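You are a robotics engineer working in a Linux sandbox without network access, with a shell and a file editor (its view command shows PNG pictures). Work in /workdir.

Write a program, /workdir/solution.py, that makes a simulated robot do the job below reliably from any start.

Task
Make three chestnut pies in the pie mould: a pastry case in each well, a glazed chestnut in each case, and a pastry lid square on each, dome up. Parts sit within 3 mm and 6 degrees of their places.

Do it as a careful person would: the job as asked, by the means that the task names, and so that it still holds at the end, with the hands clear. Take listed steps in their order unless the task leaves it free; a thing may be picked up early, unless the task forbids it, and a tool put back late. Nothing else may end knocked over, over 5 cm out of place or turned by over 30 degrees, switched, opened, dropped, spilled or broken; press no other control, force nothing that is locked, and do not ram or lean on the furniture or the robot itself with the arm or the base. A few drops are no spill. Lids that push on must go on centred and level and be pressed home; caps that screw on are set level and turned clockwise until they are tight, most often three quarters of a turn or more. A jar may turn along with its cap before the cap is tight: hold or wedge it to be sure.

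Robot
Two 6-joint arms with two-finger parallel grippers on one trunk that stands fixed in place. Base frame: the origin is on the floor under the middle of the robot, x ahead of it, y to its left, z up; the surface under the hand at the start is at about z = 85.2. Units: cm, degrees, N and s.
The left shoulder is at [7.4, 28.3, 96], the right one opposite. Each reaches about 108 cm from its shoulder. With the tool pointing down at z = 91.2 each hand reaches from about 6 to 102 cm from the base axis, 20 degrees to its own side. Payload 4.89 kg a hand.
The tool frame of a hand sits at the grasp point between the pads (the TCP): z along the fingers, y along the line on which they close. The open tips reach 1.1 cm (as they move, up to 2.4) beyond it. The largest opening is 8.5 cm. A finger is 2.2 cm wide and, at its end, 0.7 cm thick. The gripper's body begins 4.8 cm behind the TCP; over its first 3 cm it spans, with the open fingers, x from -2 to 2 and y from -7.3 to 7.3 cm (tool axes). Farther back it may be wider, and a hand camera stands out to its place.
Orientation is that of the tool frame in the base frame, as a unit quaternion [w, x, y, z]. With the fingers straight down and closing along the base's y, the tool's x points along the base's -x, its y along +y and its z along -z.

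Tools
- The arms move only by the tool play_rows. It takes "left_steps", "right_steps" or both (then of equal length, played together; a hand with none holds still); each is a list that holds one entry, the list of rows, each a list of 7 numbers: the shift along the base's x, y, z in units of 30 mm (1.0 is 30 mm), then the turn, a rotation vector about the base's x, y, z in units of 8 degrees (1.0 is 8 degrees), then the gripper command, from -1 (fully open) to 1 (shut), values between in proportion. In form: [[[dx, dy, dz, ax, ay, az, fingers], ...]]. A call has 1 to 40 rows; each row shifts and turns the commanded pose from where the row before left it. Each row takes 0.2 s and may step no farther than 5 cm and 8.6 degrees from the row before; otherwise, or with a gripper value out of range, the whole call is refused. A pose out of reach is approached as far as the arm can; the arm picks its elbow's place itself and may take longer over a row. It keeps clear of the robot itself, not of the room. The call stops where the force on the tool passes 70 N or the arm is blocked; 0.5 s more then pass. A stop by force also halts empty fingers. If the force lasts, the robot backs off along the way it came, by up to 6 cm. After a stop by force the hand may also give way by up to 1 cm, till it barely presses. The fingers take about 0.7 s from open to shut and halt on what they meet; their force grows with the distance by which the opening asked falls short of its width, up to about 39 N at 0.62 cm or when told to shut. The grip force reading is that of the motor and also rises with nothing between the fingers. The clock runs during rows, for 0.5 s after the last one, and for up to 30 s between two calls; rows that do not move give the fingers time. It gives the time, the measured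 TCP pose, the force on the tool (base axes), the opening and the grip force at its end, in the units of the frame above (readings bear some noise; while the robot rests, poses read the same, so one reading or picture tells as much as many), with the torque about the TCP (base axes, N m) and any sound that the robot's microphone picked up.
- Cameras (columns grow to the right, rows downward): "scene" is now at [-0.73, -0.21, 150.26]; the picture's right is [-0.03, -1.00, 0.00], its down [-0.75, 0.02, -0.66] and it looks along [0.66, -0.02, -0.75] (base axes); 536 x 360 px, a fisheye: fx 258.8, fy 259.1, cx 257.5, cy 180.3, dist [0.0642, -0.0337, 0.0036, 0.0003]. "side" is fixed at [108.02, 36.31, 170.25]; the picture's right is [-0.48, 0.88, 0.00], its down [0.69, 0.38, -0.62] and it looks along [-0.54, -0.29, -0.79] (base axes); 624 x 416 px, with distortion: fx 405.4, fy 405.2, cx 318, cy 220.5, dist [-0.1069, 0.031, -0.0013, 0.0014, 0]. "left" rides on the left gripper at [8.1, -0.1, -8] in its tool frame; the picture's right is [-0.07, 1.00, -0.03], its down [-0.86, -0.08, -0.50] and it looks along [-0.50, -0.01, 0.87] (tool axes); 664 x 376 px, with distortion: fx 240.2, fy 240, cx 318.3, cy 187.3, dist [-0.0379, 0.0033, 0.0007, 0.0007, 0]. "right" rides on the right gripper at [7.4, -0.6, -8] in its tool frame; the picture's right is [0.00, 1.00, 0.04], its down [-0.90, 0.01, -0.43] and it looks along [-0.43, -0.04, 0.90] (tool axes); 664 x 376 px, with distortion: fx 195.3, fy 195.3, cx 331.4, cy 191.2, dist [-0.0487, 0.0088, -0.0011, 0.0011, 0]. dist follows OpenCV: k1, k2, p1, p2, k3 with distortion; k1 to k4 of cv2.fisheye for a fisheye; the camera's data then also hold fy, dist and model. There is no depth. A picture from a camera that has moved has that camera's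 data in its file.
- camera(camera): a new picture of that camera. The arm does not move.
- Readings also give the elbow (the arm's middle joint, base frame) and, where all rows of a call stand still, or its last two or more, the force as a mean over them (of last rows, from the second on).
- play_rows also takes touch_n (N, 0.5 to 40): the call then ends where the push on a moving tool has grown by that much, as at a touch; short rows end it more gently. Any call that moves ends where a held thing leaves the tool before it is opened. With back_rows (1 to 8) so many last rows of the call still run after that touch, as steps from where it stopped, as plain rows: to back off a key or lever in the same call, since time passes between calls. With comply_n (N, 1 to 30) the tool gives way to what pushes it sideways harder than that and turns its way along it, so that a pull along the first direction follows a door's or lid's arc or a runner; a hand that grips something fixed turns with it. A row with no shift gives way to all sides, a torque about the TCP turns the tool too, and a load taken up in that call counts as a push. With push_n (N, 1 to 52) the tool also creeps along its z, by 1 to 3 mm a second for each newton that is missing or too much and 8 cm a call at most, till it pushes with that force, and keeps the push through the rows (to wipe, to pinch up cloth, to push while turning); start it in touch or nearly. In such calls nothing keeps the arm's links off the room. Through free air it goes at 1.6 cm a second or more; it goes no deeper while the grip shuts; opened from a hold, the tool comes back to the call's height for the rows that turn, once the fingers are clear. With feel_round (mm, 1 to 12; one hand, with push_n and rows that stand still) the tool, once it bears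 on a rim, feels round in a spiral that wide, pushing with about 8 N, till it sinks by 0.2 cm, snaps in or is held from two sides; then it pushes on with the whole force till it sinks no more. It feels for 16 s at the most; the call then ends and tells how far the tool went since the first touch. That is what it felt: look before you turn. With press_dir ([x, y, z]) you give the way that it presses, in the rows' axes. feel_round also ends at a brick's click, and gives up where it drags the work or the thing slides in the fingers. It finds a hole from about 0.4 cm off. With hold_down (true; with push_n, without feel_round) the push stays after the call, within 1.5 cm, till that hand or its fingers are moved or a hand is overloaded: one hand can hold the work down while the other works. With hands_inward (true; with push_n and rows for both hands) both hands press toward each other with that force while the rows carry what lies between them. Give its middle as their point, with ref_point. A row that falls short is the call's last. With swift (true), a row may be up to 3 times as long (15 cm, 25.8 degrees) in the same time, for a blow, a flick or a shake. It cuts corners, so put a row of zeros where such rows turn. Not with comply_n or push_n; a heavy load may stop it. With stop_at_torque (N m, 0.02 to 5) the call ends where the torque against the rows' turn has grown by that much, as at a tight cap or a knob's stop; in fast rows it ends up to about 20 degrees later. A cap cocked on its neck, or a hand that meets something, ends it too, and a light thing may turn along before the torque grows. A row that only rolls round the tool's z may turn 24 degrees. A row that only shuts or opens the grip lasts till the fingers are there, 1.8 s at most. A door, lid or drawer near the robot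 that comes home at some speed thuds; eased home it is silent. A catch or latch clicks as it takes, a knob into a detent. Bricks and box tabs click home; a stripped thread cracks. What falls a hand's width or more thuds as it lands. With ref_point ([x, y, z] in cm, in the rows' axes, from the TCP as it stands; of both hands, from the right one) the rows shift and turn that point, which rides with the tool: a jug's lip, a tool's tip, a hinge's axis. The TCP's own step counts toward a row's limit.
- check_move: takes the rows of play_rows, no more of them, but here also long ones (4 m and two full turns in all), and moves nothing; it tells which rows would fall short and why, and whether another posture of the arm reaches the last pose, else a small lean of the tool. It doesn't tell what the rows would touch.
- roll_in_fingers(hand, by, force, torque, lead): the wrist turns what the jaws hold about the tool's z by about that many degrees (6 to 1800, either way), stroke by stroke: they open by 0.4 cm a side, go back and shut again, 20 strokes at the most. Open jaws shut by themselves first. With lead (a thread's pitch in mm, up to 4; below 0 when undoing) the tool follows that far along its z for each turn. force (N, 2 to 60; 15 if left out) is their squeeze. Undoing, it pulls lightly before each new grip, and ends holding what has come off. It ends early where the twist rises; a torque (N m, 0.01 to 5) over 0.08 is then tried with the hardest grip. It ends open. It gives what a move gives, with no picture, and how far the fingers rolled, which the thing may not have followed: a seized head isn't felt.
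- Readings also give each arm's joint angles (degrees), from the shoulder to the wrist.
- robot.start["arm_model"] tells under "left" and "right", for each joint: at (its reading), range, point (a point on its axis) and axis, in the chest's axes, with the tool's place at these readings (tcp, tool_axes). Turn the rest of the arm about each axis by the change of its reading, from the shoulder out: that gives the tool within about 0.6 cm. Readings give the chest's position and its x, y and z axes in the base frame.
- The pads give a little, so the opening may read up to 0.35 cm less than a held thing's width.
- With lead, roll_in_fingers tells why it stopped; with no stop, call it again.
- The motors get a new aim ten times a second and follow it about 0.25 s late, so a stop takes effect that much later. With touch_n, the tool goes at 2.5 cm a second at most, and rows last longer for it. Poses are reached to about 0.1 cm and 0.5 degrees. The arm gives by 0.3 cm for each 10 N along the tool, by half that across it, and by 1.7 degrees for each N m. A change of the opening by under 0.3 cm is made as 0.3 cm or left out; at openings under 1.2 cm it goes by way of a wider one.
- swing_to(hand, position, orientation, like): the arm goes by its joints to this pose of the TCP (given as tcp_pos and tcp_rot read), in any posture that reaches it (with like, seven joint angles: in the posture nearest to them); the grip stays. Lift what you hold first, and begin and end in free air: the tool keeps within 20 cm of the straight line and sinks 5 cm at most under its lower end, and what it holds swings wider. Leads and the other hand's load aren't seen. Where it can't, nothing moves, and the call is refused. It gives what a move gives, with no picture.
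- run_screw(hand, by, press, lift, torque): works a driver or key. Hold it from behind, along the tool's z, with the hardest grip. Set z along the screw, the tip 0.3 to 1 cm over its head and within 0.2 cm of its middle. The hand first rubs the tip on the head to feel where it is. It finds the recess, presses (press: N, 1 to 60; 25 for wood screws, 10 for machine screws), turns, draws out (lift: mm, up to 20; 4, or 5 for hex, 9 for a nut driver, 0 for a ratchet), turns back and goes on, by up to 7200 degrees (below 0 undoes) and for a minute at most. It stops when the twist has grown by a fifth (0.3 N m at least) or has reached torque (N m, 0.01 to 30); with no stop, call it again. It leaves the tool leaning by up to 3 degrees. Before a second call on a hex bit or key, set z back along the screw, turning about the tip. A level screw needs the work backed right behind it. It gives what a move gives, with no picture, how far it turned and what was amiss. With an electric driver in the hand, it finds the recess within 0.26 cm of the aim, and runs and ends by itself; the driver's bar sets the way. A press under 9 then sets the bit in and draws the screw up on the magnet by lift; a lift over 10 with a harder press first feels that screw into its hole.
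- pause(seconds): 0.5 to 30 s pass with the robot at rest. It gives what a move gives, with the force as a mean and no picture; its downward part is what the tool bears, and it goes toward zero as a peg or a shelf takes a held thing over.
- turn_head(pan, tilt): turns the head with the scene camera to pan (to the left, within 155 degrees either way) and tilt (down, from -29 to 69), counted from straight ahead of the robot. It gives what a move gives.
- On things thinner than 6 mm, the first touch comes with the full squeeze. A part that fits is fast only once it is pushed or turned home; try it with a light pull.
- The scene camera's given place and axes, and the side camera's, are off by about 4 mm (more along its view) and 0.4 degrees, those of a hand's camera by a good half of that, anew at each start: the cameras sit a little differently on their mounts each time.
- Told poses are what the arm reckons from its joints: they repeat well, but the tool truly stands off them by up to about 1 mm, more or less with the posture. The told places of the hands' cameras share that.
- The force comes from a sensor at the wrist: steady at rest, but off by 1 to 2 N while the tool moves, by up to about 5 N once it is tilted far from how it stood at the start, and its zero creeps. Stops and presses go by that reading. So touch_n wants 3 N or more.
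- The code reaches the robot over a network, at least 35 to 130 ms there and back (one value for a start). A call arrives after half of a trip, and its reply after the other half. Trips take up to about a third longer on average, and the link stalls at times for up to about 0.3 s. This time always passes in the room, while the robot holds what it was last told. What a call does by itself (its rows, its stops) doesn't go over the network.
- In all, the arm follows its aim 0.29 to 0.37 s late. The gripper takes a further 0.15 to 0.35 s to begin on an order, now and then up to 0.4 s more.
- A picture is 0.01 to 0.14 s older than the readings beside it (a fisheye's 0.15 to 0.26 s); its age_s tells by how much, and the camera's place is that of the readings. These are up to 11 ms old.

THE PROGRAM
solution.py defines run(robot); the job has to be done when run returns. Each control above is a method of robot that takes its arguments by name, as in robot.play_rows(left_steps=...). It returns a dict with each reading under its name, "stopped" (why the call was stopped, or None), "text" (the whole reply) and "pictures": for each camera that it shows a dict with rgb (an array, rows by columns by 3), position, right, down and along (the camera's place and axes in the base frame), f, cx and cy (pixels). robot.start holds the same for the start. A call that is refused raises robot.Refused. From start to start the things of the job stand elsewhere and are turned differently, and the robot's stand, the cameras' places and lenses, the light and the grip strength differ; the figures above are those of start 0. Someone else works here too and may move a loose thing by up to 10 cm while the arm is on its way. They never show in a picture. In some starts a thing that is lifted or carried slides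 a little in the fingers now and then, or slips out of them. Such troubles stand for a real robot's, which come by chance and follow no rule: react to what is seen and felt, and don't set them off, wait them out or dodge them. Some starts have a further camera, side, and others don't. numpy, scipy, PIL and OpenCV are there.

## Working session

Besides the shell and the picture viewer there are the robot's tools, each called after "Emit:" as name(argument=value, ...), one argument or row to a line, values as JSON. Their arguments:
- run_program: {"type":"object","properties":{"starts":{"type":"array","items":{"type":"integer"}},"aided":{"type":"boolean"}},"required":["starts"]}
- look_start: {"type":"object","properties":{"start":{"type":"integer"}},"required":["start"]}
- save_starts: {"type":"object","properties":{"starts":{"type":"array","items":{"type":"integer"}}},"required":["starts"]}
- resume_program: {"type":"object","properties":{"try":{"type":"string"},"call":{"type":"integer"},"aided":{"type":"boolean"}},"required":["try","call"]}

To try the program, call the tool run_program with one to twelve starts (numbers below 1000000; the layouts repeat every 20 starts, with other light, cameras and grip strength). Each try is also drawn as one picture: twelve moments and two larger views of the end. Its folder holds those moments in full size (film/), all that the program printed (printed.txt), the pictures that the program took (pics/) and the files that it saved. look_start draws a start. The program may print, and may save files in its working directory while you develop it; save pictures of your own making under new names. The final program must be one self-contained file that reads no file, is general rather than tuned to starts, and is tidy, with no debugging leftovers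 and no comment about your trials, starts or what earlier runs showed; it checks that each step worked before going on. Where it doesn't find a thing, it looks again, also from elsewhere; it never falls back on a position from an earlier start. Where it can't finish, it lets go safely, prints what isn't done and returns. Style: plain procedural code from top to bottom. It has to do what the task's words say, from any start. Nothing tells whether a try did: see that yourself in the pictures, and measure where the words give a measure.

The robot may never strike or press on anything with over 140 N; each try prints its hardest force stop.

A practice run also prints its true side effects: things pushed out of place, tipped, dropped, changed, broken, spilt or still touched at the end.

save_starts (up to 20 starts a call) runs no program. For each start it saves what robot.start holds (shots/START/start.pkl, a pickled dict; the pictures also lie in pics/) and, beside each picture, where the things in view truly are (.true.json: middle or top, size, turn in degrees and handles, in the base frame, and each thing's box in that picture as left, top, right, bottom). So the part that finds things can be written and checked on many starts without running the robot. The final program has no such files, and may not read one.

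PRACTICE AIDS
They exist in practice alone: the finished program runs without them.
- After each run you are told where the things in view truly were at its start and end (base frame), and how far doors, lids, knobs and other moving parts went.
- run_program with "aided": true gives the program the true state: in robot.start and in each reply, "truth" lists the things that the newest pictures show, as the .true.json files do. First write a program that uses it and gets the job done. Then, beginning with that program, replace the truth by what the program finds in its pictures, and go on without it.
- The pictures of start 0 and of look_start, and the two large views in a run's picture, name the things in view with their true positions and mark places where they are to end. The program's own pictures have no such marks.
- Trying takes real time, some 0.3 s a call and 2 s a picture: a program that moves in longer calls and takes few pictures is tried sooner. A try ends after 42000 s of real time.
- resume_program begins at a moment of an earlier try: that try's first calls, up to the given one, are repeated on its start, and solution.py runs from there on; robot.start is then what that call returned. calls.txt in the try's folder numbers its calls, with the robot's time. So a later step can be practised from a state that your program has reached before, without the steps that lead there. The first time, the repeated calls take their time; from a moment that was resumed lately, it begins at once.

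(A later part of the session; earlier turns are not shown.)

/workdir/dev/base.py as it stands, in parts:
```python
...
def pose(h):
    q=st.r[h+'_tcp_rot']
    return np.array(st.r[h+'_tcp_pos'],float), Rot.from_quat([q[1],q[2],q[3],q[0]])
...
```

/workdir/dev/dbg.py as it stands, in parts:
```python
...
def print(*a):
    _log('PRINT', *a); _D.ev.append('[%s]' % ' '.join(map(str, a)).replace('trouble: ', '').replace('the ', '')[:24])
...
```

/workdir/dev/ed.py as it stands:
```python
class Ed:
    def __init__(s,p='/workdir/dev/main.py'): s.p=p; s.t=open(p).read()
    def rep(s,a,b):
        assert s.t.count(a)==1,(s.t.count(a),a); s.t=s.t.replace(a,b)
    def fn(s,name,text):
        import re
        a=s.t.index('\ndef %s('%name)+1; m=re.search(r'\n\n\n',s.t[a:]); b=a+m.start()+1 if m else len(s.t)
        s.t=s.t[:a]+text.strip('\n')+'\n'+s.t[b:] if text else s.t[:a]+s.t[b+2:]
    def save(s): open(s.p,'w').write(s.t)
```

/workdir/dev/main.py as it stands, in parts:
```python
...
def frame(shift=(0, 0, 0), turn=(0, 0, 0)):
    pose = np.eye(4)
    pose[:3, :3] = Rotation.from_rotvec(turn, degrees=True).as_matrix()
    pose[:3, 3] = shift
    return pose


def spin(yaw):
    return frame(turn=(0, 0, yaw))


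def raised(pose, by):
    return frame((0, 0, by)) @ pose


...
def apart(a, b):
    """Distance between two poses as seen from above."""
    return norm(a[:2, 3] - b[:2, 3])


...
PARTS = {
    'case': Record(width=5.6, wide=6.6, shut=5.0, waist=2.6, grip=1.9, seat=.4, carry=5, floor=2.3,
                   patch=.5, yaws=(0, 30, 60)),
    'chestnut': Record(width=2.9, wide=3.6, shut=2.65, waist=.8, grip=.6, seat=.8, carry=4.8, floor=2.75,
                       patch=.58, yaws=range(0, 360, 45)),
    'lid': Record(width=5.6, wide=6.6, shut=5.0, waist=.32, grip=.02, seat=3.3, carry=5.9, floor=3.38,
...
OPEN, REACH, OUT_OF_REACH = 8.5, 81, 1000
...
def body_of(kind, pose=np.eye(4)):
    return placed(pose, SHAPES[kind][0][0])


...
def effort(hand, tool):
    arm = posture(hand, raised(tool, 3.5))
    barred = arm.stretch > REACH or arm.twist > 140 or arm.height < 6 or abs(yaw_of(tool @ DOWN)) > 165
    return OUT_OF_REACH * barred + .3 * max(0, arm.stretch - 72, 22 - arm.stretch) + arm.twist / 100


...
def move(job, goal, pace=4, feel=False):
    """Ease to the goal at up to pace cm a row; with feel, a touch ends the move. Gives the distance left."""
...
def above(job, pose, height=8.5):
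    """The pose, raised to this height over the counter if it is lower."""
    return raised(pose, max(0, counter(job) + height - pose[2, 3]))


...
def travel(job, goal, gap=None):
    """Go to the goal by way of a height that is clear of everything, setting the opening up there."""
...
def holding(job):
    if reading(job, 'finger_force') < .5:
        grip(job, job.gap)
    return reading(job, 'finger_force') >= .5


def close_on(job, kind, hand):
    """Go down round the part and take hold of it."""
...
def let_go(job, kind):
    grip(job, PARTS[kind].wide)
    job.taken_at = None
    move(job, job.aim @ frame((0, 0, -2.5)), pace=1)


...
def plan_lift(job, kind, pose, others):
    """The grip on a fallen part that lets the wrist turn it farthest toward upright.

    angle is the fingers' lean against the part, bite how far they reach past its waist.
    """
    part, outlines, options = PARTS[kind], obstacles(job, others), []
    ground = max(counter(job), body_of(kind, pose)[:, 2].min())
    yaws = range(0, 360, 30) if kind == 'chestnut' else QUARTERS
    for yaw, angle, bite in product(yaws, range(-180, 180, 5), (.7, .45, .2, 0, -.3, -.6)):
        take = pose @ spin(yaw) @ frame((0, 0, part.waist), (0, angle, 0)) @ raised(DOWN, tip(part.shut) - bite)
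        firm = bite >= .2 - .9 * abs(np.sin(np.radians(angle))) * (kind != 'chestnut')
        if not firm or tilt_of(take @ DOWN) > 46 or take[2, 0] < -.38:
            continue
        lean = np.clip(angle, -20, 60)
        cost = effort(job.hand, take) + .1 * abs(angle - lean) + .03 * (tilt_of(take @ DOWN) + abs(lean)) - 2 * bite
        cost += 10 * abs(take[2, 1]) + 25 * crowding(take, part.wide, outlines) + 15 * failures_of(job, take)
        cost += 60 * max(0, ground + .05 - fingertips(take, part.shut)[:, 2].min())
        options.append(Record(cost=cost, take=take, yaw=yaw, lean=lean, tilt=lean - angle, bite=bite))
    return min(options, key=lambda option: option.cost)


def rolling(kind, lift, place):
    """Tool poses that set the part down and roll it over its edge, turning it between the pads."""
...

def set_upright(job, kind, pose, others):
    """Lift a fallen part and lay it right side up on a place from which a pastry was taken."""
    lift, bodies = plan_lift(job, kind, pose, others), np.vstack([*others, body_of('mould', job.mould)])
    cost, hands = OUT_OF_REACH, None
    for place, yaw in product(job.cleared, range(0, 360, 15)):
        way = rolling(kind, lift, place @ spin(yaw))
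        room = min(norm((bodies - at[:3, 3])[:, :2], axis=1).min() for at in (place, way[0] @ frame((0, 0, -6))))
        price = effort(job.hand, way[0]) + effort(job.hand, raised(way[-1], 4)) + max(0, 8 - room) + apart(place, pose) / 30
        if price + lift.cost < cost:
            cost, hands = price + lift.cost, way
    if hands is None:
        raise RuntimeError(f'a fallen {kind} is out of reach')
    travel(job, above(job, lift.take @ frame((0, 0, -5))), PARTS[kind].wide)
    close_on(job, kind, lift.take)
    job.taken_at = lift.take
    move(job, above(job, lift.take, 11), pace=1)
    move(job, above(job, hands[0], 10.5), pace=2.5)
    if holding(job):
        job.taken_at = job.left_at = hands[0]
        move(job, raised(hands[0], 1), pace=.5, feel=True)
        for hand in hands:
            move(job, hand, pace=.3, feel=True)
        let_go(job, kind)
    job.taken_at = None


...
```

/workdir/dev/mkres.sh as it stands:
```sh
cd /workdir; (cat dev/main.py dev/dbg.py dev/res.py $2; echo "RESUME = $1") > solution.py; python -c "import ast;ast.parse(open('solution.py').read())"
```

```bash
cd /workdir && cat dev/res.py; grep -h "plan_lift\|  survey" runs/03[13]_*/log.txt | grep -B1 -A1 plan_lift | cut -c1-120 | grep -v "^--" | head -90; grep -n "pic " runs/033_start415/log.txt | sed -n 45,75p; grep -n camera runs/033_start415/calls.txt | sed -n 48,62p
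```

```text
# ---- resuming
import re
_use2, _fill2, _review2 = use, fill, review
def use(job, hand):
    if job.hand is None:
        name, kind, index, xy = RESUME; S = pickle.load(open('/workdir/data/%s/shots.pkl' % name, 'rb'))[:index + 1]; s = S[-1]
        job.mould, job.wells, job.mould_seen, job.slipped = s['mould'], s['wells'], True, kind
        if 'state' in s: vars(job).update(s['state'])
        else:
            for q in S:
                if q['tag'] == 'pick': job.mounts[q['hand']], job.counters[q['hand']] = q['mount'], q['mould'][2, 3]
            job.cleared = [frame([float(v) for v in m]) for m in re.findall(r'PICK  case way\(\w+ c\d+ <(\S+) (\S+) (\S+) y\S+ t0.0', open('/workdir/runs/%s/log.txt' % name).read())[:3]]
        _use2(job, s['hand']); _D.first = True
    elif not _D.first: _use2(job, hand)
def fill(job, kind, spots):
    if _D.first and kind != RESUME[1]: return
    if _D.first: spots = [spot_at(job, kind, frame((*RESUME[3], 0)), 2)]; _D.first = False
    _fill2(job, kind, spots)
def review(job, kind): return [] if _D.first else _review2(job, kind)
137    survey [ 41.25 -18.23  86.29] (t153 true t0 d18.3)
137    plan_lift lift(c12 <41.65 -17.22 87.63 y-111.7 t13.4> q180 lean60 tilt-80 bite-0.3)
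217    survey [30.92 10.91 85.65] (none true t0 d13.0)
297    survey [56.32  4.53 87.59] (t76 true t76 d0.2)
297    plan_lift lift(c2 <56.19 6.02 89.27 y-85.4 t15.6> q180 lean60 tilt0 bite0.7)
356    survey [46.25 -4.15 87.56] (t75 true t76 d0.1)
356    plan_lift lift(c2 <44.87 -4.69 89.25 y20.6 t14.9> q180 lean60 tilt0 bite0.7)
446    survey [39.34 -8.92 86.24] (t155 true t0 d31.0)
446    plan_lift lift(c11 <39.02 -7.86 87.56 y-73.5 t14.5> q180 lean60 tilt-80 bite-0.3)
499    survey [75.87 16.26 87.15] (none true t15 d14.5)
1030    survey [54.83  3.37 85.98] (t148 true t146 d0.1)
1030    plan_lift lift(c11 <54.40 3.47 88.09 y28.9 t15.6> q270 lean60 tilt-75 bite0.5)
1095    survey [37.14 -1.88 86.8 ] (t8 true t0 d0.2)
1373    survey [65.59 19.18 86.46] (t153 true t153 d0.1)
1373    plan_lift lift(c10 <65.73 19.31 88.34 y-130.3 t18.0> q90 lean60 tilt-75 bite0.7)
84    survey [50.56 -4.82 86.81] (t76 true t76 d0.1)
84    plan_lift lift(c1 <49.20 -4.15 88.47 y-26.1 t16.2> q90 lean60 tilt0 bite0.7)
138    survey [54.68 19.47 87.37] (none true t0 d7.7)
345    survey [50.92  2.49 85.17] (t147 true t146 d0.0)
345    plan_lift lift(c11 <50.75 2.48 87.09 y107.8 t5.6> q270 lean60 tilt-85 bite0.7)
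408    survey [41.52 -3.8  85.87] (t10 true t0 d0.0)
625    survey [47.02  8.17 84.96] (t170 true t0 d0.4)
625    plan_lift lift(c12 <46.98 7.68 87.11 y85.3 t15.5> q0 lean60 tilt-95 bite0.5)
688    survey [46.31  8.82 85.21] (t160 true t154 d0.0)
688    plan_lift lift(c11 <46.26 8.47 87.11 y92.0 t14.9> q240 lean60 tilt-85 bite0.7)
750    survey [43.04 10.75 85.32] (t145 true t154 d0.1)
750    plan_lift lift(c10 <43.46 11.13 87.37 y-154.1 t20.7> q330 lean60 tilt-65 bite0.5)
818    survey [46.12  8.24 84.95] (t170 true t0 d0.5)
818    plan_lift lift(c11 <45.44 8.51 87.27 y-16.6 t20.3> q0 lean60 tilt-90 bite0.2)
882    survey [45.7   9.34 85.17] (t146 true t146 d0.0)
882    plan_lift lift(c10 <45.34 9.04 87.26 y66.1 t17.4> q270 lean60 tilt-70 bite0.5)
941    survey [46.2   8.5  85.38] (t11 true t0 d0.1)
1095    survey [52.93 -0.02 86.38] (t26 true t26 d0.0)
1095    plan_lift lift(c-0 <53.15 -0.07 87.31 y-11.7 t0.7> q90 lean25 tilt0 bite0.7)
1148    survey [ 55.13 -35.72  87.37] (none true t0 d14.0)
1200    survey [56.24 21.02 85.87] (t0 true t0 d0.1)
1200    plan_lift lift(c-0 <56.23 21.02 87.24 y-16.7 t0.4> q180 lean0 tilt0 bite0.2)
1289    survey [44.08  5.39 86.15] (t15 true t15 d0.1)
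1289    plan_lift lift(c2 <44.09 5.59 87.25 y14.9 t11.5> q180 lean-5 tilt0 bite0.5)
1368    survey [53.45  0.65 86.48] (t28 true t29 d0.1)
1368    plan_lift lift(c-0 <53.63 0.61 87.41 y-11.7 t3.2> q90 lean25 tilt0 bite0.7)
92    survey [56.27 22.92 86.07] (t0 true t0 d0.1)
92    plan_lift lift(c-1 <56.27 22.92 88.66 y-35.3 t0.2> q90 lean0 tilt0 bite0.7)
263    survey [47.51 23.26 84.5 ] (none true t0 d27.8)
287    survey [ 58.7  -25.78  85.12] (t153 true t0 d16.7)
287    plan_lift lift(c20 <58.80 -25.35 86.23 y-105.1 t2.3> q90 lean60 tilt-95 bite0.0)
390    survey [ 76.79 -20.45  86.99] (t76 true t76 d0.2)
390    plan_lift lift(c9 <77.30 -20.84 88.63 y-37.2 t19.3> q0 lean-20 tilt75 bite0.7)
530    survey [59.57  5.02 85.56] (t9 true t0 d0.1)
646    survey [65.29  4.23 84.88] (t145 true t149 d0.0)
646    plan_lift lift(c34 <64.22 4.62 87.04 y61.2 t28.4> q330 lean60 tilt-90 bite0.2)
679    survey [65.32  4.22 84.86] (t145 true t148 d0.1)
679    plan_lift lift(c37 <65.56 5.46 86.97 y-12.1 t30.8> q30 lean-20 tilt140 bite0.2)
710    survey [65.32  4.21 84.88] (t144 true t148 d0.0)
710    plan_lift lift(c42 <64.33 4.94 87.01 y58.4 t29.8> q330 lean60 tilt-100 bite0.2)
741    survey [61.57  3.26 85.56] (t11 true t0 d0.1)
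774    survey [65.33  4.23 84.88] (t144 true t148 d0.0)
774    plan_lift lift(c44 <64.61 5.50 86.87 y25.0 t36.4> q0 lean60 tilt-115 bite0.2)
806    survey [65.34  4.19 84.87] (t145 true t148 d0.0)
806    plan_lift lift(c48 <65.48 5.39 87.01 y-11.9 t29.3> q30 lean-20 tilt140 bite0.2)
910    survey [ 73.15 -19.03  85.24] (t171 true t0 d0.5)
910    plan_lift lift(c11 <72.60 -18.81 87.09 y-31.4 t21.2> q330 lean60 tilt-90 bite0.7)
976    survey [ 75.69 -21.63  85.38] (t148 true t146 d0.1)
976    plan_lift lift(c10 <75.16 -21.87 87.44 y55.4 t20.3> q270 lean60 tilt-70 bite0.5)
1039    survey [ 75.56 -22.08  85.19] (t171 true t0 d0.5)
1039    plan_lift lift(c11 <75.09 -22.45 87.04 y43.8 t21.4> q0 lean60 tilt-90 bite0.7)
1105    survey [ 75.77 -21.97  85.57] (t147 true t154 d0.1)
1105    plan_lift lift(c9 <75.37 -21.94 87.42 y-13.9 t17.7> q330 lean60 tilt-70 bite0.7)
1169    survey [ 74.56 -20.56  85.95] (t61 true t67 d0.1)
1169    plan_lift lift(c3 <74.30 -20.52 87.51 y-73.9 t14.1> q330 lean50 tilt0 bite0.7)
1243    survey [62.78 19.59 86.83] (t9 true t0 d0.1)
1297    survey [61.49  3.23 85.07] (t174 true t0 d0.5)
1297    plan_lift lift(c12 <61.21 3.71 86.94 y-48.3 t19.7> q30 lean60 tilt-95 bite0.7)
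1336    survey [59.46  5.01 85.11] (t169 true t0 d0.5)
1336    plan_lift lift(c13 <59.01 5.05 87.01 y-44.2 t15.4> q300 lean60 tilt-100 bite0.7)
1402    survey [ 73.8  -18.58  85.64] (t9 true t0 d0.1)
1608    survey [66.11  5.52 85.32] (t88 true t85 d0.0)
1608    plan_lift lift(c15 <66.51 5.70 86.90 y6.3 t23.0> q30 lean-20 tilt45 bite0.7)
1639    survey [66.1   5.5  85.33] (t88 true t85 d0.0)
1639    plan_lift lift(c18 <64.99 5.58 87.37 y8.5 t23.2> q30 lean-20 tilt90 bite0.2)
1699    survey [ 73.21 -20.29  85.61] (t10 true t0 d0.1)
184    survey [60.49 33.98 88.45] (t22 true t22 d0.1)
184    plan_lift lift(c0 <60.68 34.94 90.85 y82.6 t22.1> q0 lean0 tilt0 bite0.7)
319    survey [43.05 25.55 85.61] (t11 true t0 d0.1)
372    survey [40.09 17.12 85.92] (t51 true t53 d0.0)
372    plan_lift lift(c2 <40.31 17.19 87.45 y-111.0 t13.0> q330 lean40 tilt0 bite0.7)
412    survey [40.09 17.12 85.92] (t51 true t53 d0.0)
412    plan_lift lift(c5 <39.68 17.44 87.66 y-132.5 t17.2> q300 lean45 tilt0 bite0.5)
482    survey [43.89 18.84 85.57] (t9 true t0 d0.1)
526    survey [43.   25.31 85.16] (t169 true t0 d0.4)
192:335   pic 44 bring
195:341   pic 45 pick
201:356   pic 46 place
208:372   pic 47 inspect
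212:387   pic 48 inspect
217:390   pic 49 bring
221:394   pic 50 pick
231:416   pic 51 bring
235:420   pic 52 pick
247:445   pic 53 inspect
251:447   pic 54 inspect
256:448   pic 55 bring
260:451   pic 56 survey
261:456   pic 57 survey
262:464   pic 58 survey
271:513   pic 59 bring
275:515   pic 60 survey
276:520   pic 61 survey
277:528   pic 62 survey
287:574   pic 63 bring
291:576   pic 64 survey
292:581   pic 65 survey
293:589   pic 66 survey
302:637   pic 67 bring
306:639   pic 68 survey
307:643   pic 69 survey
308:652   pic 70 survey
319:700   pic 71 bring
323:702   pic 72 survey
324:707   pic 73 survey
325:715   pic 74 survey
215:215 372.4 s camera
223:223 386.7 s camera
225:225 389.8 s camera
228:228 393.7 s camera
243:243 416.2 s camera
246:246 420.2 s camera
265:265 445.1 s camera
267:267 446.8 s camera
269:269 448.5 s camera
271:271 450.9 s camera
273:273 455.5 s camera
275:275 464.0 s camera
300:300 513.0 s camera
302:302 515.0 s camera
304:304 519.6 s camera
```

```bash
cd /workdir/dev && cp main.py main_v4.py && python - <<'E'
from ed import *
e=Ed()
e.rep("22 - arm.stretch) + arm.twist / 100","22 - arm.stretch) + (arm.twist / 100) ** 2")
e.rep("lean=lean, tilt=lean - angle, bite=bite))","lean=lean, tilt=lean - angle, bite=bite,\n                              hold=frame([*-pose[:2, 3], -ground]) @ take))")
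e.fn('set_upright','''
def plan_landing(job, kind, lift, others):
    """Tool poses that lay the lifted part down on a place from which a pastry was taken.

    A chestnut rolls over only one way; one that faces the other way is just turned round for now.
    """
    bodies, options = np.vstack([*others, body_of('mould', job.mould)]), []
    turn_round = kind == 'chestnut' and lift.tilt > 60
    for place, yaw in product(job.cleared, range(0, 360, 15)):
        if turn_round:
            hands, last = [place @ spin(yaw) @ lift.hold], place @ spin(yaw + 180) @ lift.hold
        else:
            hands = rolling(kind, lift, place @ spin(yaw))
            last = raised(hands[-1], 4)
        room = min(norm((bodies - at[:3, 3])[:, :2], axis=1).min() for at in (place, hands[0] @ frame((0, 0, -6))))
        cost = effort(job.hand, hands[0]) + effort(job.hand, last) + max(0, 8 - room) + apart(place, lift.take) / 30
        if cost + lift.cost < OUT_OF_REACH:
            options.append(Record(cost=cost, hands=hands))
    if not options:
        raise RuntimeError(f'a fallen {kind} is out of reach')
    return min(options, key=lambda option: option.cost).hands


def set_upright(job, kind, pose, others):
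    lift = plan_lift(job, kind, pose, others)
    hands = plan_landing(job, kind, lift, others)
    travel(job, above(job, lift.take @ frame((0, 0, -5))), PARTS[kind].wide)
    close_on(job, kind, lift.take)
    job.taken_at = lift.take
    move(job, above(job, lift.take, 11), pace=1)
    move(job, above(job, hands[0], 10.5), pace=2.5)
    if holding(job):
        job.taken_at = job.left_at = hands[0]
        move(job, raised(hands[0], 1), pace=.5, feel=True)
        for hand in hands:
            move(job, hand, pace=.3, feel=True)
        let_go(job, kind)
    job.taken_at = None
''')
e.save()
E
sh mkres.sh "'033_start415','chestnut',54,(58.6,-17.5)"; sed -n 264,270p ../runs/033_start415/calls.txt
```

```text
264 445.0 s play_rows
265 445.1 s camera
266 446.8 s play_rows
267 446.8 s camera
268 448.4 s play_rows
269 448.5 s camera
270 450.8 s play_rows
```

Emit:
resume_program(
  try="033_start415",
  call=266,
  aided=true,
)

```text
start 415: the program ran to its end; ended at 978 s after 276 calls; force stops 0; side effects: none; picture: runs/034_start415/film.png
truly, at the start (base frame, cm): pie mould middle [65.6, -13.9, 86.9], turned 46.0 degrees; pastry case middle [55.4, 15.7, 87.2], turned -119.0 degrees; glazed chestnut middle [50.4, -1.6, 87.3], turned 97.0 degrees; pastry lid middle [79.5, 0.1, 87.3], turned 137.0 degrees; pastry case middle [79.1, 26.5, 87.2], turned -121.0 degrees; glazed chestnut middle [47.7, 3.1, 87.3], turned 155.0 degrees; pastry lid middle [46.7, -25.3, 87.3], turned -81.0 degrees; pastry case middle [38.7, -21.6, 87.8], turned 33.0 degrees; glazed chestnut middle [46.1, -2.7, 87.3], turned 104.0 degrees; pastry lid middle [52.7, -31.5, 87.3], turned -112.0 degrees; green board middle [46.3, -26.8, 86.1], turned 47.0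 degrees; shallow chestnut dish middle [48.5, 1.1, 86.6], turned 67.0 degrees; blue board middle [74.4, 6.0, 86.1], turned 57.0 degrees
truly, at the end (base frame, cm): pie mould middle [65.9, -14.1, 86.9], turned 45.0 degrees; pastry case middle [71.8, -8.3, 87.6], turned -45.0 degrees; glazed chestnut middle [60.0, -20.0, 87.6], turned 149.0 degrees; pastry lid middle [60.0, -19.9, 90.0], turned 135.0 degrees; pastry case middle [60.1, -19.9, 87.6], turned -135.0 degrees; glazed chestnut middle [71.6, -8.2, 87.6], turned -125.0 degrees; pastry lid middle [71.8, -8.3, 90.0], turned -45.0 degrees; pastry case middle [65.9, -14.2, 87.6], turned 43.0 degrees; glazed chestnut middle [65.9, -14.2, 87.6], turned 48.0 degrees; pastry lid middle [65.9, -14.1, 90.0], turned -135.0 degrees; green board middle [46.3, -26.8, 86.1], turned 47.0 degrees
truly, parts that move: scale tare button slides from 0 (shut) to 2 (open) mm: -0 at the start, -0 to -0 on the way, -0 at the end; scale power button slides from 0 (shut) to 2 (open) mm: -0 at the start, -0 to -0 on the way, -0 at the end
ch S(t145 true t146 d0.1) U(c12 l-20 r120) ch S(t150 true t146 d0.2) U(c15 l60 r-70) T T T T T ch S(t3 true t0 d0.1) F N T T N N N ch S(t4 true t0 d0.1) D ch S(t2 true t0 d0.1) / li li li A /
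OK 0.11 0.11 0.05 | 0.15/y10 0.11/y3 0.15/y14 | 0.10 0.00 0.10 | 55 pics
```

```bash
cd /workdir/dev && awk 'length>116{print FILENAME":"FNR": "length}' main.py; python - <<'E'
import ast,collections
src=open('main.py').read(); t=ast.parse(src)
loads=collections.Counter(n.id for n in ast.walk(t) if isinstance(n,ast.Name) and isinstance(n.ctx,ast.Load))
for n in t.body:
    if isinstance(n,ast.FunctionDef):
        if not loads[n.name]: print('unused fn',n.name)
        l={x.id for x in ast.walk(n) if isinstance(x,ast.Name) and isinstance(x.ctx,ast.Load)}
        for x in ast.walk(n):
            if isinstance(x,ast.Name) and isinstance(x.ctx,ast.Store) and x.id not in l and x.id!='_': print('unused local',n.name,x.id)
        for a in n.args.args:
            if a.arg not in l: print('unused arg',n.name,a.arg)
    elif isinstance(n,ast.Assign):
        for x in ast.walk(n):
            if isinstance(x,ast.Name) and isinstance(x.ctx,ast.Store) and not loads[x.id]: print('unused const',x.id)
    elif isinstance(n,(ast.Import,ast.ImportFrom)):
        for a in n.names:
            if not loads[a.asname or a.name]: print('unused import',a.name)
E
ls ../runs/034_start415
```

```text
main.py:259: 119
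main.py:756: 117
main.py:856: 118
main.py:973: 120
calls.txt
film
film.png
log.txt
pics
printed.txt
solution.py
```

```bash
cd /workdir && cp dev/main.py solution.py
```

```text
(no output)
```

Emit:
run_program(
  starts=[500,501,502,503,504,505,506,507,508,509],
)

```text
start 500: the program ran to its end; ended at 552 s after 324 calls; force stops 0; side effects: none; picture: runs/035_start500/film.png
truly, at the start (base frame, cm): pie mould middle [61.5, -2.7, 86.3], turned 35.0 degrees; pastry case middle [79.7, 35.4, 86.7], turned -47.0 degrees; glazed chestnut middle [52.4, 9.7, 86.8], turned 168.0 degrees; pastry lid middle [77.1, 16.1, 86.7], turned 85.0 degrees; pastry case middle [61.2, 16.4, 86.7], turned 159.0 degrees; glazed chestnut middle [51.1, 16.3, 86.8], turned 10.0 degrees; pastry lid middle [39.0, -8.6, 86.7], turned 106.0 degrees; pastry case middle [35.5, -0.9, 87.3], turned 52.0 degrees; glazed chestnut middle [46.2, 13.3, 86.8], turned -117.0 degrees; pastry lid middle [41.4, -18.1, 86.7], turned 159.0 degrees; green board middle [40.1, -8.9, 85.5], turned 21.0 degrees; shallow chestnut dish middle [49.4, 12.3, 86.0], turned 28.0 degrees; blue board middle [71.1, 22.1, 85.5], turned 50.0 degrees; small pan support middle [84.8, -11.9, 87.9], turned 75.0 degrees; large pan support middle [84.3, -34.0, 87.9], turned 18.0 degrees
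truly, at the end (base frame, cm): pie mould middle [61.5, -2.7, 86.3], turned 35.0 degrees; pastry case middle [61.6, -2.7, 87.1], turned -145.0 degrees; glazed chestnut middle [61.6, -2.6, 87.1], turned -139.0 degrees; pastry lid middle [54.7, -7.3, 89.4], turned 35.0 degrees; pastry case middle [54.8, -7.3, 87.1], turned 125.0 degrees; glazed chestnut middle [54.7, -7.4, 87.1], turned 50.0 degrees; pastry lid middle [61.5, -2.7, 89.4], turned 124.0 degrees; pastry case middle [68.4, 2.0, 87.1], turned 35.0 degrees; glazed chestnut middle [68.3, 2.1, 87.1], turned -144.0 degrees; pastry lid middle [68.3, 2.0, 89.4], turned 124.0 degrees
truly, parts that move: scale power button slides from 0 (shut) to 2 (open) mm: -0 at the start, -0 to -0 on the way, -0 at the end; scale tare button slides from 0 (shut) to 2 (open) mm: -0 at the start, -0 to -0 on the way, -0 at the end

start 501: the program ran to its end; ended at 576 s after 324 calls; force stops 0; side effects: none; picture: runs/035_start501/film.png
truly, at the start (base frame, cm): pie mould middle [71.3, -10.0, 86.5], turned -132.0 degrees; pastry case middle [74.4, 30.5, 87.3], turned 53.0 degrees; glazed chestnut middle [62.4, 5.6, 87.0], turned 79.0 degrees; pastry lid middle [75.8, 21.8, 86.9], turned 26.0 degrees; pastry case middle [87.0, 22.7, 87.2], turned -105.0 degrees; glazed chestnut middle [58.9, 7.8, 87.0], turned 48.0 degrees; pastry lid middle [54.8, -25.5, 86.9], turned 149.0 degrees; pastry case middle [81.9, 14.2, 87.5], turned 87.0 degrees; glazed chestnut middle [56.2, 2.2, 87.0], turned -124.0 degrees; pastry lid middle [88.8, 10.9, 86.9], turned -24.0 degrees; blue board middle [51.2, -18.2, 85.7], turned 19.0 degrees; shallow chestnut dish middle [58.4, 5.2, 86.3], turned 62.0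 degrees; green board middle [82.1, 16.7, 85.7], turned 39.0 degrees; large pan support middle [91.4, -41.1, 88.1], turned 9.0 degrees; small pan support middle [92.1, -21.0, 88.1], turned 41.0 degrees
truly, at the end (base frame, cm): pie mould middle [71.3, -10.0, 86.5], turned -132.0 degrees; pastry case middle [65.8, -16.1, 87.3], turned 48.0 degrees; glazed chestnut middle [71.3, -10.0, 87.3], turned 43.0 degrees; pastry lid middle [65.8, -16.1, 89.6], turned -42.0 degrees; pastry case middle [76.7, -4.0, 87.3], turned -132.0 degrees; glazed chestnut middle [65.7, -16.2, 87.3], turned 56.0 degrees; pastry lid middle [76.8, -4.0, 89.6], turned 138.0 degrees; pastry case middle [71.2, -10.0, 87.3], turned 48.0 degrees; glazed chestnut middle [76.7, -4.0, 87.3], turned -127.0 degrees; pastry lid middle [71.3, -10.0, 89.6], turned -42.0 degrees
truly, parts that move: scale power button slides from 0 (shut) to 2 (open) mm: -0 at the start, -0 to -0 on the way, -0 at the end; scale tare button slides from 0 (shut) to 2 (open) mm: -0 at the start, -0 to -0 on the way, -0 at the end

start 502: the program ran to its end; ended at 545 s after 324 calls; force stops 0; side effects: none; picture: runs/035_start502/film.png
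truly, at the start (base frame, cm): pie mould middle [59.7, -1.5, 85.7], turned -113.0 degrees; pastry case middle [57.3, 31.5, 86.7], turned 43.0 degrees; glazed chestnut middle [50.0, 11.3, 86.2], turned 84.0 degrees; pastry lid middle [73.4, 21.5, 86.1], turned 73.0 degrees; pastry case middle [68.2, 30.4, 86.7], turned 71.0 degrees; glazed chestnut middle [46.4, 16.2, 86.2], turned 154.0 degrees; pastry lid middle [44.5, -12.2, 86.1], turned 173.0 degrees; pastry case middle [36.4, -9.5, 86.7], turned 30.0 degrees; glazed chestnut middle [45.6, 11.0, 86.2], turned 178.0 degrees; pastry lid middle [51.8, -20.4, 86.1], turned -89.0 degrees; blue board middle [67.6, 29.2, 84.9], turned 53.0 degrees; shallow chestnut dish middle [47.6, 14.9, 85.5], turned 69.0 degrees; green board middle [43.6, -12.9, 84.9], turned 51.0 degrees; kitchen scale middle [87.4, 39.2, 85.8], turned 76.0 degrees; scale power button middle [90.2, 33.2, 86.4], slid to -0.0 (shut 0.0, open 0.2); scale tare button middle [91.8, 42.8, 86.4], slid to -0.0 (shut 0.0, open 0.2)
truly, at the end (base frame, cm): pie mould middle [59.7, -1.5, 85.7], turned -113.0 degrees; pastry case middle [59.8, -1.4, 86.5], turned -22.0 degrees; glazed chestnut middle [56.6, -9.2, 86.5], turned 73.0 degrees; pastry lid middle [56.6, -9.1, 88.8], turned 67.0 degrees; pastry case middle [56.6, -9.1, 86.5], turned 68.0 degrees; glazed chestnut middle [62.9, 6.2, 86.5], turned 67.0 degrees; pastry lid middle [62.8, 6.1, 88.8], turned 158.0 degrees; pastry case middle [62.9, 6.1, 86.5], turned 67.0 degrees; glazed chestnut middle [59.7, -1.5, 86.5], turned -108.0 degrees; pastry lid middle [59.8, -1.5, 88.8], turned -112.0 degrees
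truly, parts that move: scale power button slides from 0 (shut) to 2 (open) mm: -0 at the start, -0 to -0 on the way, -0 at the end; scale tare button slides from 0 (shut) to 2 (open) mm: -0 at the start, -0 to -0 on the way, -0 at the end

start 503: the program ran to its end; ended at 529 s after 318 calls; force stops 0; side effects: none; picture: runs/035_start503/film.png
truly, at the start (base frame, cm): pie mould middle [69.1, -5.7, 87.1], turned 43.0 degrees; pastry case middle [69.6, 27.9, 88.0], turned 55.0 degrees; glazed chestnut middle [55.7, -2.2, 87.5], turned -118.0 degrees; pastry lid middle [46.7, -14.2, 87.5], turned 118.0 degrees; pastry case middle [53.3, -21.2, 88.0], turned -102.0 degrees; glazed chestnut middle [53.2, 2.7, 87.5], turned 172.0 degrees; pastry lid middle [64.7, 22.1, 87.5], turned 145.0 degrees; pastry case middle [82.8, 15.2, 88.0], turned 118.0 degrees; glazed chestnut middle [50.8, -1.3, 87.5], turned 43.0 degrees; pastry lid middle [40.9, -5.6, 87.5], turned -42.0 degrees; green board middle [45.6, -15.0, 86.3], turned 38.0 degrees; shallow chestnut dish middle [53.8, -1.3, 86.8], turned 49.0 degrees; blue board middle [75.0, 19.8, 86.3], turned 55.0 degrees
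truly, at the end (base frame, cm): pie mould middle [69.1, -5.7, 87.1], turned 43.0 degrees; pastry case middle [63.1, -11.2, 87.8], turned 43.0 degrees; glazed chestnut middle [69.1, -5.8, 87.8], turned -138.0 degrees; pastry lid middle [75.1, -0.1, 90.2], turned 133.0 degrees; pastry case middle [69.1, -5.8, 87.8], turned -137.0 degrees; glazed chestnut middle [63.0, -11.1, 87.8], turned -124.0 degrees; pastry lid middle [63.1, -11.2, 90.2], turned 133.0 degrees; pastry case middle [75.1, -0.2, 87.8], turned 43.0 degrees; glazed chestnut middle [75.2, -0.1, 87.8], turned 43.0 degrees; pastry lid middle [69.1, -5.7, 90.2], turned -47.0 degrees
truly, parts that move: scale power button slides from 0 (shut) to 2 (open) mm: -0 at the start, -0 to -0 on the way, -0 at the end; scale tare button slides from 0 (shut) to 2 (open) mm: -0 at the start, -0 to -0 on the way, -0 at the end

start 504: the program ran to its end; ended at 718 s after 418 calls; force stops 0; side effects: none; picture: runs/035_start504/film.png
truly, at the start (base frame, cm): pie mould middle [61.2, -6.3, 86.3], turned 50.0 degrees; pastry case middle [61.4, 27.2, 87.3], turned -148.0 degrees; glazed chestnut middle [53.1, 2.9, 86.8], turned -115.0 degrees; pastry lid middle [29.7, -11.9, 86.7], turned -26.0 degrees; pastry case middle [76.4, 29.1, 86.7], turned -105.0 degrees; glazed chestnut middle [51.0, 8.0, 86.8], turned 135.0 degrees; pastry lid middle [37.2, -15.8, 86.7], turned 159.0 degrees; pastry case middle [73.3, 13.3, 87.3], turned -143.0 degrees; glazed chestnut middle [48.4, 3.2, 86.8], turned 97.0 degrees; pastry lid middle [44.9, -23.5, 86.7], turned -40.0 degrees; green board middle [38.0, -16.5, 85.5], turned 51.0 degrees; shallow chestnut dish middle [50.5, 3.7, 86.1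], turned 42.0 degrees; blue board middle [67.7, 18.1, 85.5], turned 51.0 degrees; small pan support middle [84.6, -16.4, 87.9], turned 50.0 degrees
truly, at the end (base frame, cm): pie mould middle [61.2, -6.3, 86.3], turned 50.0 degrees; pastry case middle [75.3, -16.9, 88.7], turned 62.0 degrees; glazed chestnut middle [55.9, -12.6, 87.1], turned -129.0 degrees; pastry lid middle [29.7, -11.9, 86.7], turned -26.0 degrees; pastry case middle [55.8, -12.4, 87.1], turned 140.0 degrees; glazed chestnut middle [66.6, -0.2, 87.1], turned 54.0 degrees; pastry lid middle [55.9, -12.5, 89.4], turned 140.0 degrees; pastry case middle [66.6, -0.1, 87.1], turned -130.0 degrees; glazed chestnut middle [77.4, -18.5, 86.9], turned 135.0 degrees; pastry lid middle [66.5, -0.1, 89.4], turned -40.0 degrees
truly, parts that move: scale power button slides from 0 (shut) to 2 (open) mm: -0 at the start, -0 to -0 on the way, -0 at the end; scale tare button slides from 0 (shut) to 2 (open) mm: -0 at the start, -0 to -0 on the way, -0 at the end
trouble: the mould is not where it was
not done: no chestnut at its place in well 2
not done: no lid at its place in well 2

start 505: the program ran to its end; ended at 564 s after 353 calls; force stops 0; side effects: none; picture: runs/035_start505/film.png
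truly, at the start (base frame, cm): pie mould middle [59.0, -3.2, 85.5], turned 78.0 degrees; pastry case middle [44.4, 9.7, 85.8], turned 55.0 degrees; glazed chestnut middle [41.3, -2.8, 85.9], turned 132.0 degrees; pastry lid middle [42.4, -20.6, 85.9], turned -40.0 degrees; pastry case middle [47.3, 21.6, 86.4], turned 54.0 degrees; glazed chestnut middle [39.2, 1.9, 85.9], turned 68.0 degrees; pastry lid middle [50.8, -22.5, 85.9], turned -39.0 degrees; pastry case middle [58.6, -23.4, 86.4], turned 168.0 degrees; glazed chestnut middle [37.3, -4.9, 85.9], turned 47.0 degrees; pastry lid middle [56.2, 21.0, 85.9], turned -107.0 degrees; green board middle [50.8, -22.5, 84.7], turned 81.0 degrees; blue board middle [46.3, 21.6, 84.7], turned 87.0 degrees; kitchen scale middle [61.4, 40.4, 85.5], turned 118.0 degrees; scale power button middle [67.5, 37.9, 86.1], slid to -0.0 (shut 0.0, open 0.2); shallow chestnut dish middle [38.9, -2.5, 85.2], turned 70.0 degrees; scale tare button middle [62.3, 46.0, 86.1], slid to -0.0 (shut 0.0, open 0.2)
truly, at the end (base frame, cm): pie mould middle [59.0, -3.2, 85.5], turned 78.0 degrees; pastry case middle [57.2, -11.1, 86.2], turned 78.0 degrees; glazed chestnut middle [57.3, -11.2, 86.2], turned 79.0 degrees; pastry lid middle [60.8, 4.8, 88.6], turned -12.0 degrees; pastry case middle [59.0, -3.2, 86.2], turned 78.0 degrees; glazed chestnut middle [60.8, 4.8, 86.2], turned 81.0 degrees; pastry lid middle [58.9, -3.2, 88.6], turned -12.0 degrees; pastry case middle [60.8, 4.9, 86.2], turned 168.0 degrees; glazed chestnut middle [59.0, -3.2, 86.2], turned 78.0 degrees; pastry lid middle [57.3, -11.1, 88.6], turned -102.0 degrees; egg wash bowl middle [60.6, 69.8, 86.7], turned 59.0 degrees; kitchen scale middle [61.4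, 40.4, 85.5], turned 118.0 degrees; scale power button middle [67.5, 37.9, 86.1], slid to -0.0 (shut 0.0, open 0.2)
truly, parts that move: scale power button slides from 0 (shut) to 2 (open) mm: -0 at the start, -0 to -0 on the way, -0 at the end; scale tare button slides from 0 (shut) to 2 (open) mm: -0 at the start, -0 to -0 on the way, -0 at the end

start 506: the program ran to its end; ended at 655 s after 426 calls; force stops 0; side effects: none; picture: runs/035_start506/film.png
truly, at the start (base frame, cm): pie mould middle [53.5, 31.3, 85.3], turned -99.0 degrees; pastry case middle [26.5, 54.9, 86.0], turned 121.0 degrees; glazed chestnut middle [35.8, 34.8, 85.8], turned -73.0 degrees; pastry lid middle [34.0, 8.6, 85.7], turned 21.0 degrees; pastry case middle [37.9, 55.5, 86.3], turned 123.0 degrees; glazed chestnut middle [29.2, 37.1, 85.8], turned 15.0 degrees; pastry lid middle [42.8, 8.3, 85.7], turned 119.0 degrees; pastry case middle [49.2, 55.5, 86.3], turned -102.0 degrees; glazed chestnut middle [31.5, 33.0, 85.8], turned -97.0 degrees; pastry lid middle [53.8, 7.4, 85.7], turned 2.0 degrees; blue board middle [42.7, 56.8, 84.5], turned 85.0 degrees; green board middle [44.0, 8.0, 84.5], turned 91.0 degrees; scale power button middle [57.7, 65.0, 86.0], slid to -0.0 (shut 0.0, open 0.2); kitchen scale middle [54.1, 70.5, 85.3], turned 83.0 degrees; shallow chestnut dish middle [32.3, 36.9, 85.0], turned 97.0 degrees; scale tare button middle [58.0, 74.7, 86.0], slid to -0.0 (shut 0.0, open 0.2)
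truly, at the end (base frame, cm): pie mould middle [53.5, 31.3, 85.3], turned -99.0 degrees; pastry case middle [53.5, 31.5, 86.1], turned 81.0 degrees; glazed chestnut middle [52.2, 23.4, 86.1], turned -96.0 degrees; pastry lid middle [52.2, 23.2, 88.4], turned 81.0 degrees; pastry case middle [52.2, 23.4, 86.1], turned 81.0 degrees; glazed chestnut middle [53.6, 31.4, 86.1], turned -99.0 degrees; pastry lid middle [53.5, 31.4, 88.4], turned 171.0 degrees; pastry case middle [54.9, 39.6, 86.1], turned 172.0 degrees; glazed chestnut middle [54.8, 39.5, 86.1], turned -97.0 degrees; pastry lid middle [54.9, 39.4, 88.4], turned -9.0 degrees; blue board middle [42.7, 56.8, 84.5], turned 85.0 degrees; scale power button middle [57.7, 65.0, 86.0], slid to -0.0 (shut 0.0, open 0.2); kitchen scale middle [54.1, 70.5, 85.3], turned 83.0 degrees; shallow chestnut dish middle [32.3, 36.9, 85.0], turned 97.0 degrees; scale tare button middle [58.0, 74.7, 86.0], slid to -0.0 (shut 0.0, open 0.2)
truly, parts that move: scale power button slides from 0 (shut) to 2 (open) mm: -0 at the start, -0 to -0 on the way, -0 at the end; scale tare button slides from 0 (shut) to 2 (open) mm: -0 at the start, -0 to -0 on the way, -0 at the end

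start 507: the program ran to its end; ended at 532 s after 327 calls; force stops 0; side effects: none; picture: runs/035_start507/film.png
truly, at the start (base frame, cm): pie mould middle [62.6, -5.8, 86.2], turned 94.0 degrees; pastry case middle [38.3, 17.0, 87.2], turned -75.0 degrees; glazed chestnut middle [52.1, -11.5, 86.7], turned 35.0 degrees; pastry lid middle [47.0, -25.4, 86.6], turned 169.0 degrees; pastry case middle [52.1, 28.1, 86.6], turned 79.0 degrees; glazed chestnut middle [45.9, -12.4, 86.7], turned -109.0 degrees; pastry lid middle [56.2, -27.2, 86.6], turned 177.0 degrees; pastry case middle [64.3, -27.5, 87.2], turned -108.0 degrees; glazed chestnut middle [48.6, -16.5, 86.7], turned 55.0 degrees; pastry lid middle [60.9, 16.4, 86.6], turned 176.0 degrees; green board middle [56.8, -27.4, 85.4], turned 89.0 degrees; blue board middle [50.3, 15.5, 85.4], turned 95.0 degrees; shallow chestnut dish middle [48.1, -13.5, 85.9], turned 108.0 degrees; kitchen scale middle [67.5, 43.7, 86.2], turned 136.0 degrees; scale power button middle [74.1, 43.2, 86.9], slid to -0.0 (shut 0.0, open 0.2); small pan support middle [87.7, 8.1, 87.8], turned 102.0 degrees
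truly, at the end (base frame, cm): pie mould middle [62.6, -5.8, 86.2], turned 94.0 degrees; pastry case middle [62.6, -5.8, 87.0], turned -86.0 degrees; glazed chestnut middle [63.0, -13.8, 87.0], turned 96.0 degrees; pastry lid middle [62.0, 2.4, 89.3], turned -176.0 degrees; pastry case middle [63.0, -13.9, 87.0], turned 94.0 degrees; glazed chestnut middle [62.0, 2.4, 87.0], turned -85.0 degrees; pastry lid middle [62.5, -5.8, 89.3], turned -176.0 degrees; pastry case middle [62.0, 2.4, 87.0], turned -86.0 degrees; glazed chestnut middle [62.5, -5.8, 87.0], turned 108.0 degrees; pastry lid middle [63.0, -13.9, 89.3], turned -176.0 degrees; egg wash bowl middle [63.8, 68.8, 87.4], turned 41.0 degrees; kitchen scale middle [67.5, 43.7, 86.2], turned 136.0 degrees
truly, parts that move: scale power button slides from 0 (shut) to 2 (open) mm: -0 at the start, -0 to -0 on the way, -0 at the end; scale tare button slides from 0 (shut) to 2 (open) mm: -0 at the start, -0 to -0 on the way, -0 at the end

start 508: the program ran to its end; ended at 647 s after 392 calls; force stops 0; side effects: none; picture: runs/035_start508/film.png
truly, at the start (base frame, cm): pie mould middle [61.7, 1.0, 86.1], turned 49.0 degrees; pastry case middle [62.8, 32.8, 86.8], turned 122.0 degrees; glazed chestnut middle [45.7, 8.7, 86.5], turned 89.0 degrees; pastry lid middle [66.9, 28.1, 86.5], turned -140.0 degrees; pastry case middle [57.0, 21.6, 86.4], turned -35.0 degrees; glazed chestnut middle [44.4, 15.7, 86.5], turned -41.0 degrees; pastry lid middle [74.1, 23.7, 86.5], turned -51.0 degrees; pastry case middle [42.5, -16.2, 87.0], turned -72.0 degrees; glazed chestnut middle [41.9, 11.1, 86.5], turned -74.0 degrees; pastry lid middle [78.3, 14.8, 86.5], turned 165.0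 degrees; blue board middle [37.3, -10.8, 85.3], turned 46.0 degrees; shallow chestnut dish middle [45.3, 12.4, 85.8], turned 35.0 degrees; green board middle [73.6, 21.7, 85.3], turned 45.0 degrees; small pan support middle [85.6, -10.8, 87.6], turned 46.0 degrees; scale power button middle [87.0, 26.8, 86.7], slid to -0.0 (shut 0.0, open 0.2)
truly, at the end (base frame, cm): pie mould middle [61.7, 1.0, 86.1], turned 49.0 degrees; pastry case middle [61.7, 1.0, 86.8], turned 139.0 degrees; glazed chestnut middle [67.1, 7.2, 86.8], turned 49.0 degrees; pastry lid middle [61.6, 1.0, 89.2], turned 139.0 degrees; pastry case middle [56.3, -5.3, 86.8], turned -41.0 degrees; glazed chestnut middle [56.3, -5.1, 86.8], turned -120.0 degrees; pastry lid middle [67.1, 7.1, 89.2], turned -41.0 degrees; pastry case middle [67.2, 7.2, 86.8], turned -41.0 degrees; glazed chestnut middle [61.7, 1.2, 86.8], turned -131.0 degrees; pastry lid middle [56.3, -5.2, 89.2], turned 139.0 degrees
truly, parts that move: scale power button slides from 0 (shut) to 2 (open) mm: -0 at the start, -0 to -0 on the way, -0 at the end; scale tare button slides from 0 (shut) to 2 (open) mm: -0 at the start, -0 to -0 on the way, -0 at the end

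start 509: the program ran to its end; ended at 549 s after 340 calls; force stops 0; side effects: none; picture: runs/035_start509/film.png
truly, at the start (base frame, cm): pie mould middle [66.4, -11.5, 85.2], turned 46.0 degrees; pastry case middle [64.3, 13.9, 85.6], turned -99.0 degrees; glazed chestnut middle [56.4, 2.4, 85.7], turned -126.0 degrees; pastry lid middle [51.9, -23.4, 85.6], turned 117.0 degrees; pastry case middle [82.9, 14.7, 86.2], turned -94.0 degrees; glazed chestnut middle [54.1, 7.5, 85.7], turned 118.0 degrees; pastry lid middle [46.5, -15.7, 85.6], turned 115.0 degrees; pastry case middle [75.4, 17.8, 86.2], turned -105.0 degrees; glazed chestnut middle [51.9, 1.6, 85.7], turned 179.0 degrees; pastry lid middle [88.1, 8.8, 85.6], turned -62.0 degrees; shallow chestnut dish middle [53.5, 3.2, 84.9], turned 51.0 degrees; blue board middle [46.3, -17.6, 84.4], turned 35.0 degrees; large pan support middle [88.1, -43.4, 86.8], turned 55.0 degrees; green board middle [81.9, 13.0, 84.4], turned 45.0 degrees; small pan support middle [91.3, -20.1, 86.8], turned 21.0 degrees
truly, at the end (base frame, cm): pie mould middle [66.4, -11.5, 85.2], turned 46.0 degrees; pastry case middle [66.5, -11.4, 86.0], turned -134.0 degrees; glazed chestnut middle [60.6, -17.2, 86.0], turned -116.0 degrees; pastry lid middle [72.1, -5.7, 88.3], turned 135.0 degrees; pastry case middle [72.1, -5.7, 86.0], turned -135.0 degrees; glazed chestnut middle [72.1, -5.6, 86.0], turned 47.0 degrees; pastry lid middle [66.4, -11.5, 88.3], turned 135.0 degrees; pastry case middle [60.7, -17.4, 86.0], turned -135.0 degrees; glazed chestnut middle [66.4, -11.4, 86.0], turned -131.0 degrees; pastry lid middle [60.7, -17.4, 88.3], turned -134.0 degrees
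truly, parts that move: scale power button slides from 0 (shut) to 2 (open) mm: -0 at the start, -0 to -0 on the way, -0 at the end; scale tare button slides from 0 (shut) to 2 (open) mm: -0 at the start, -0 to -0 on the way, -0 at the end
```

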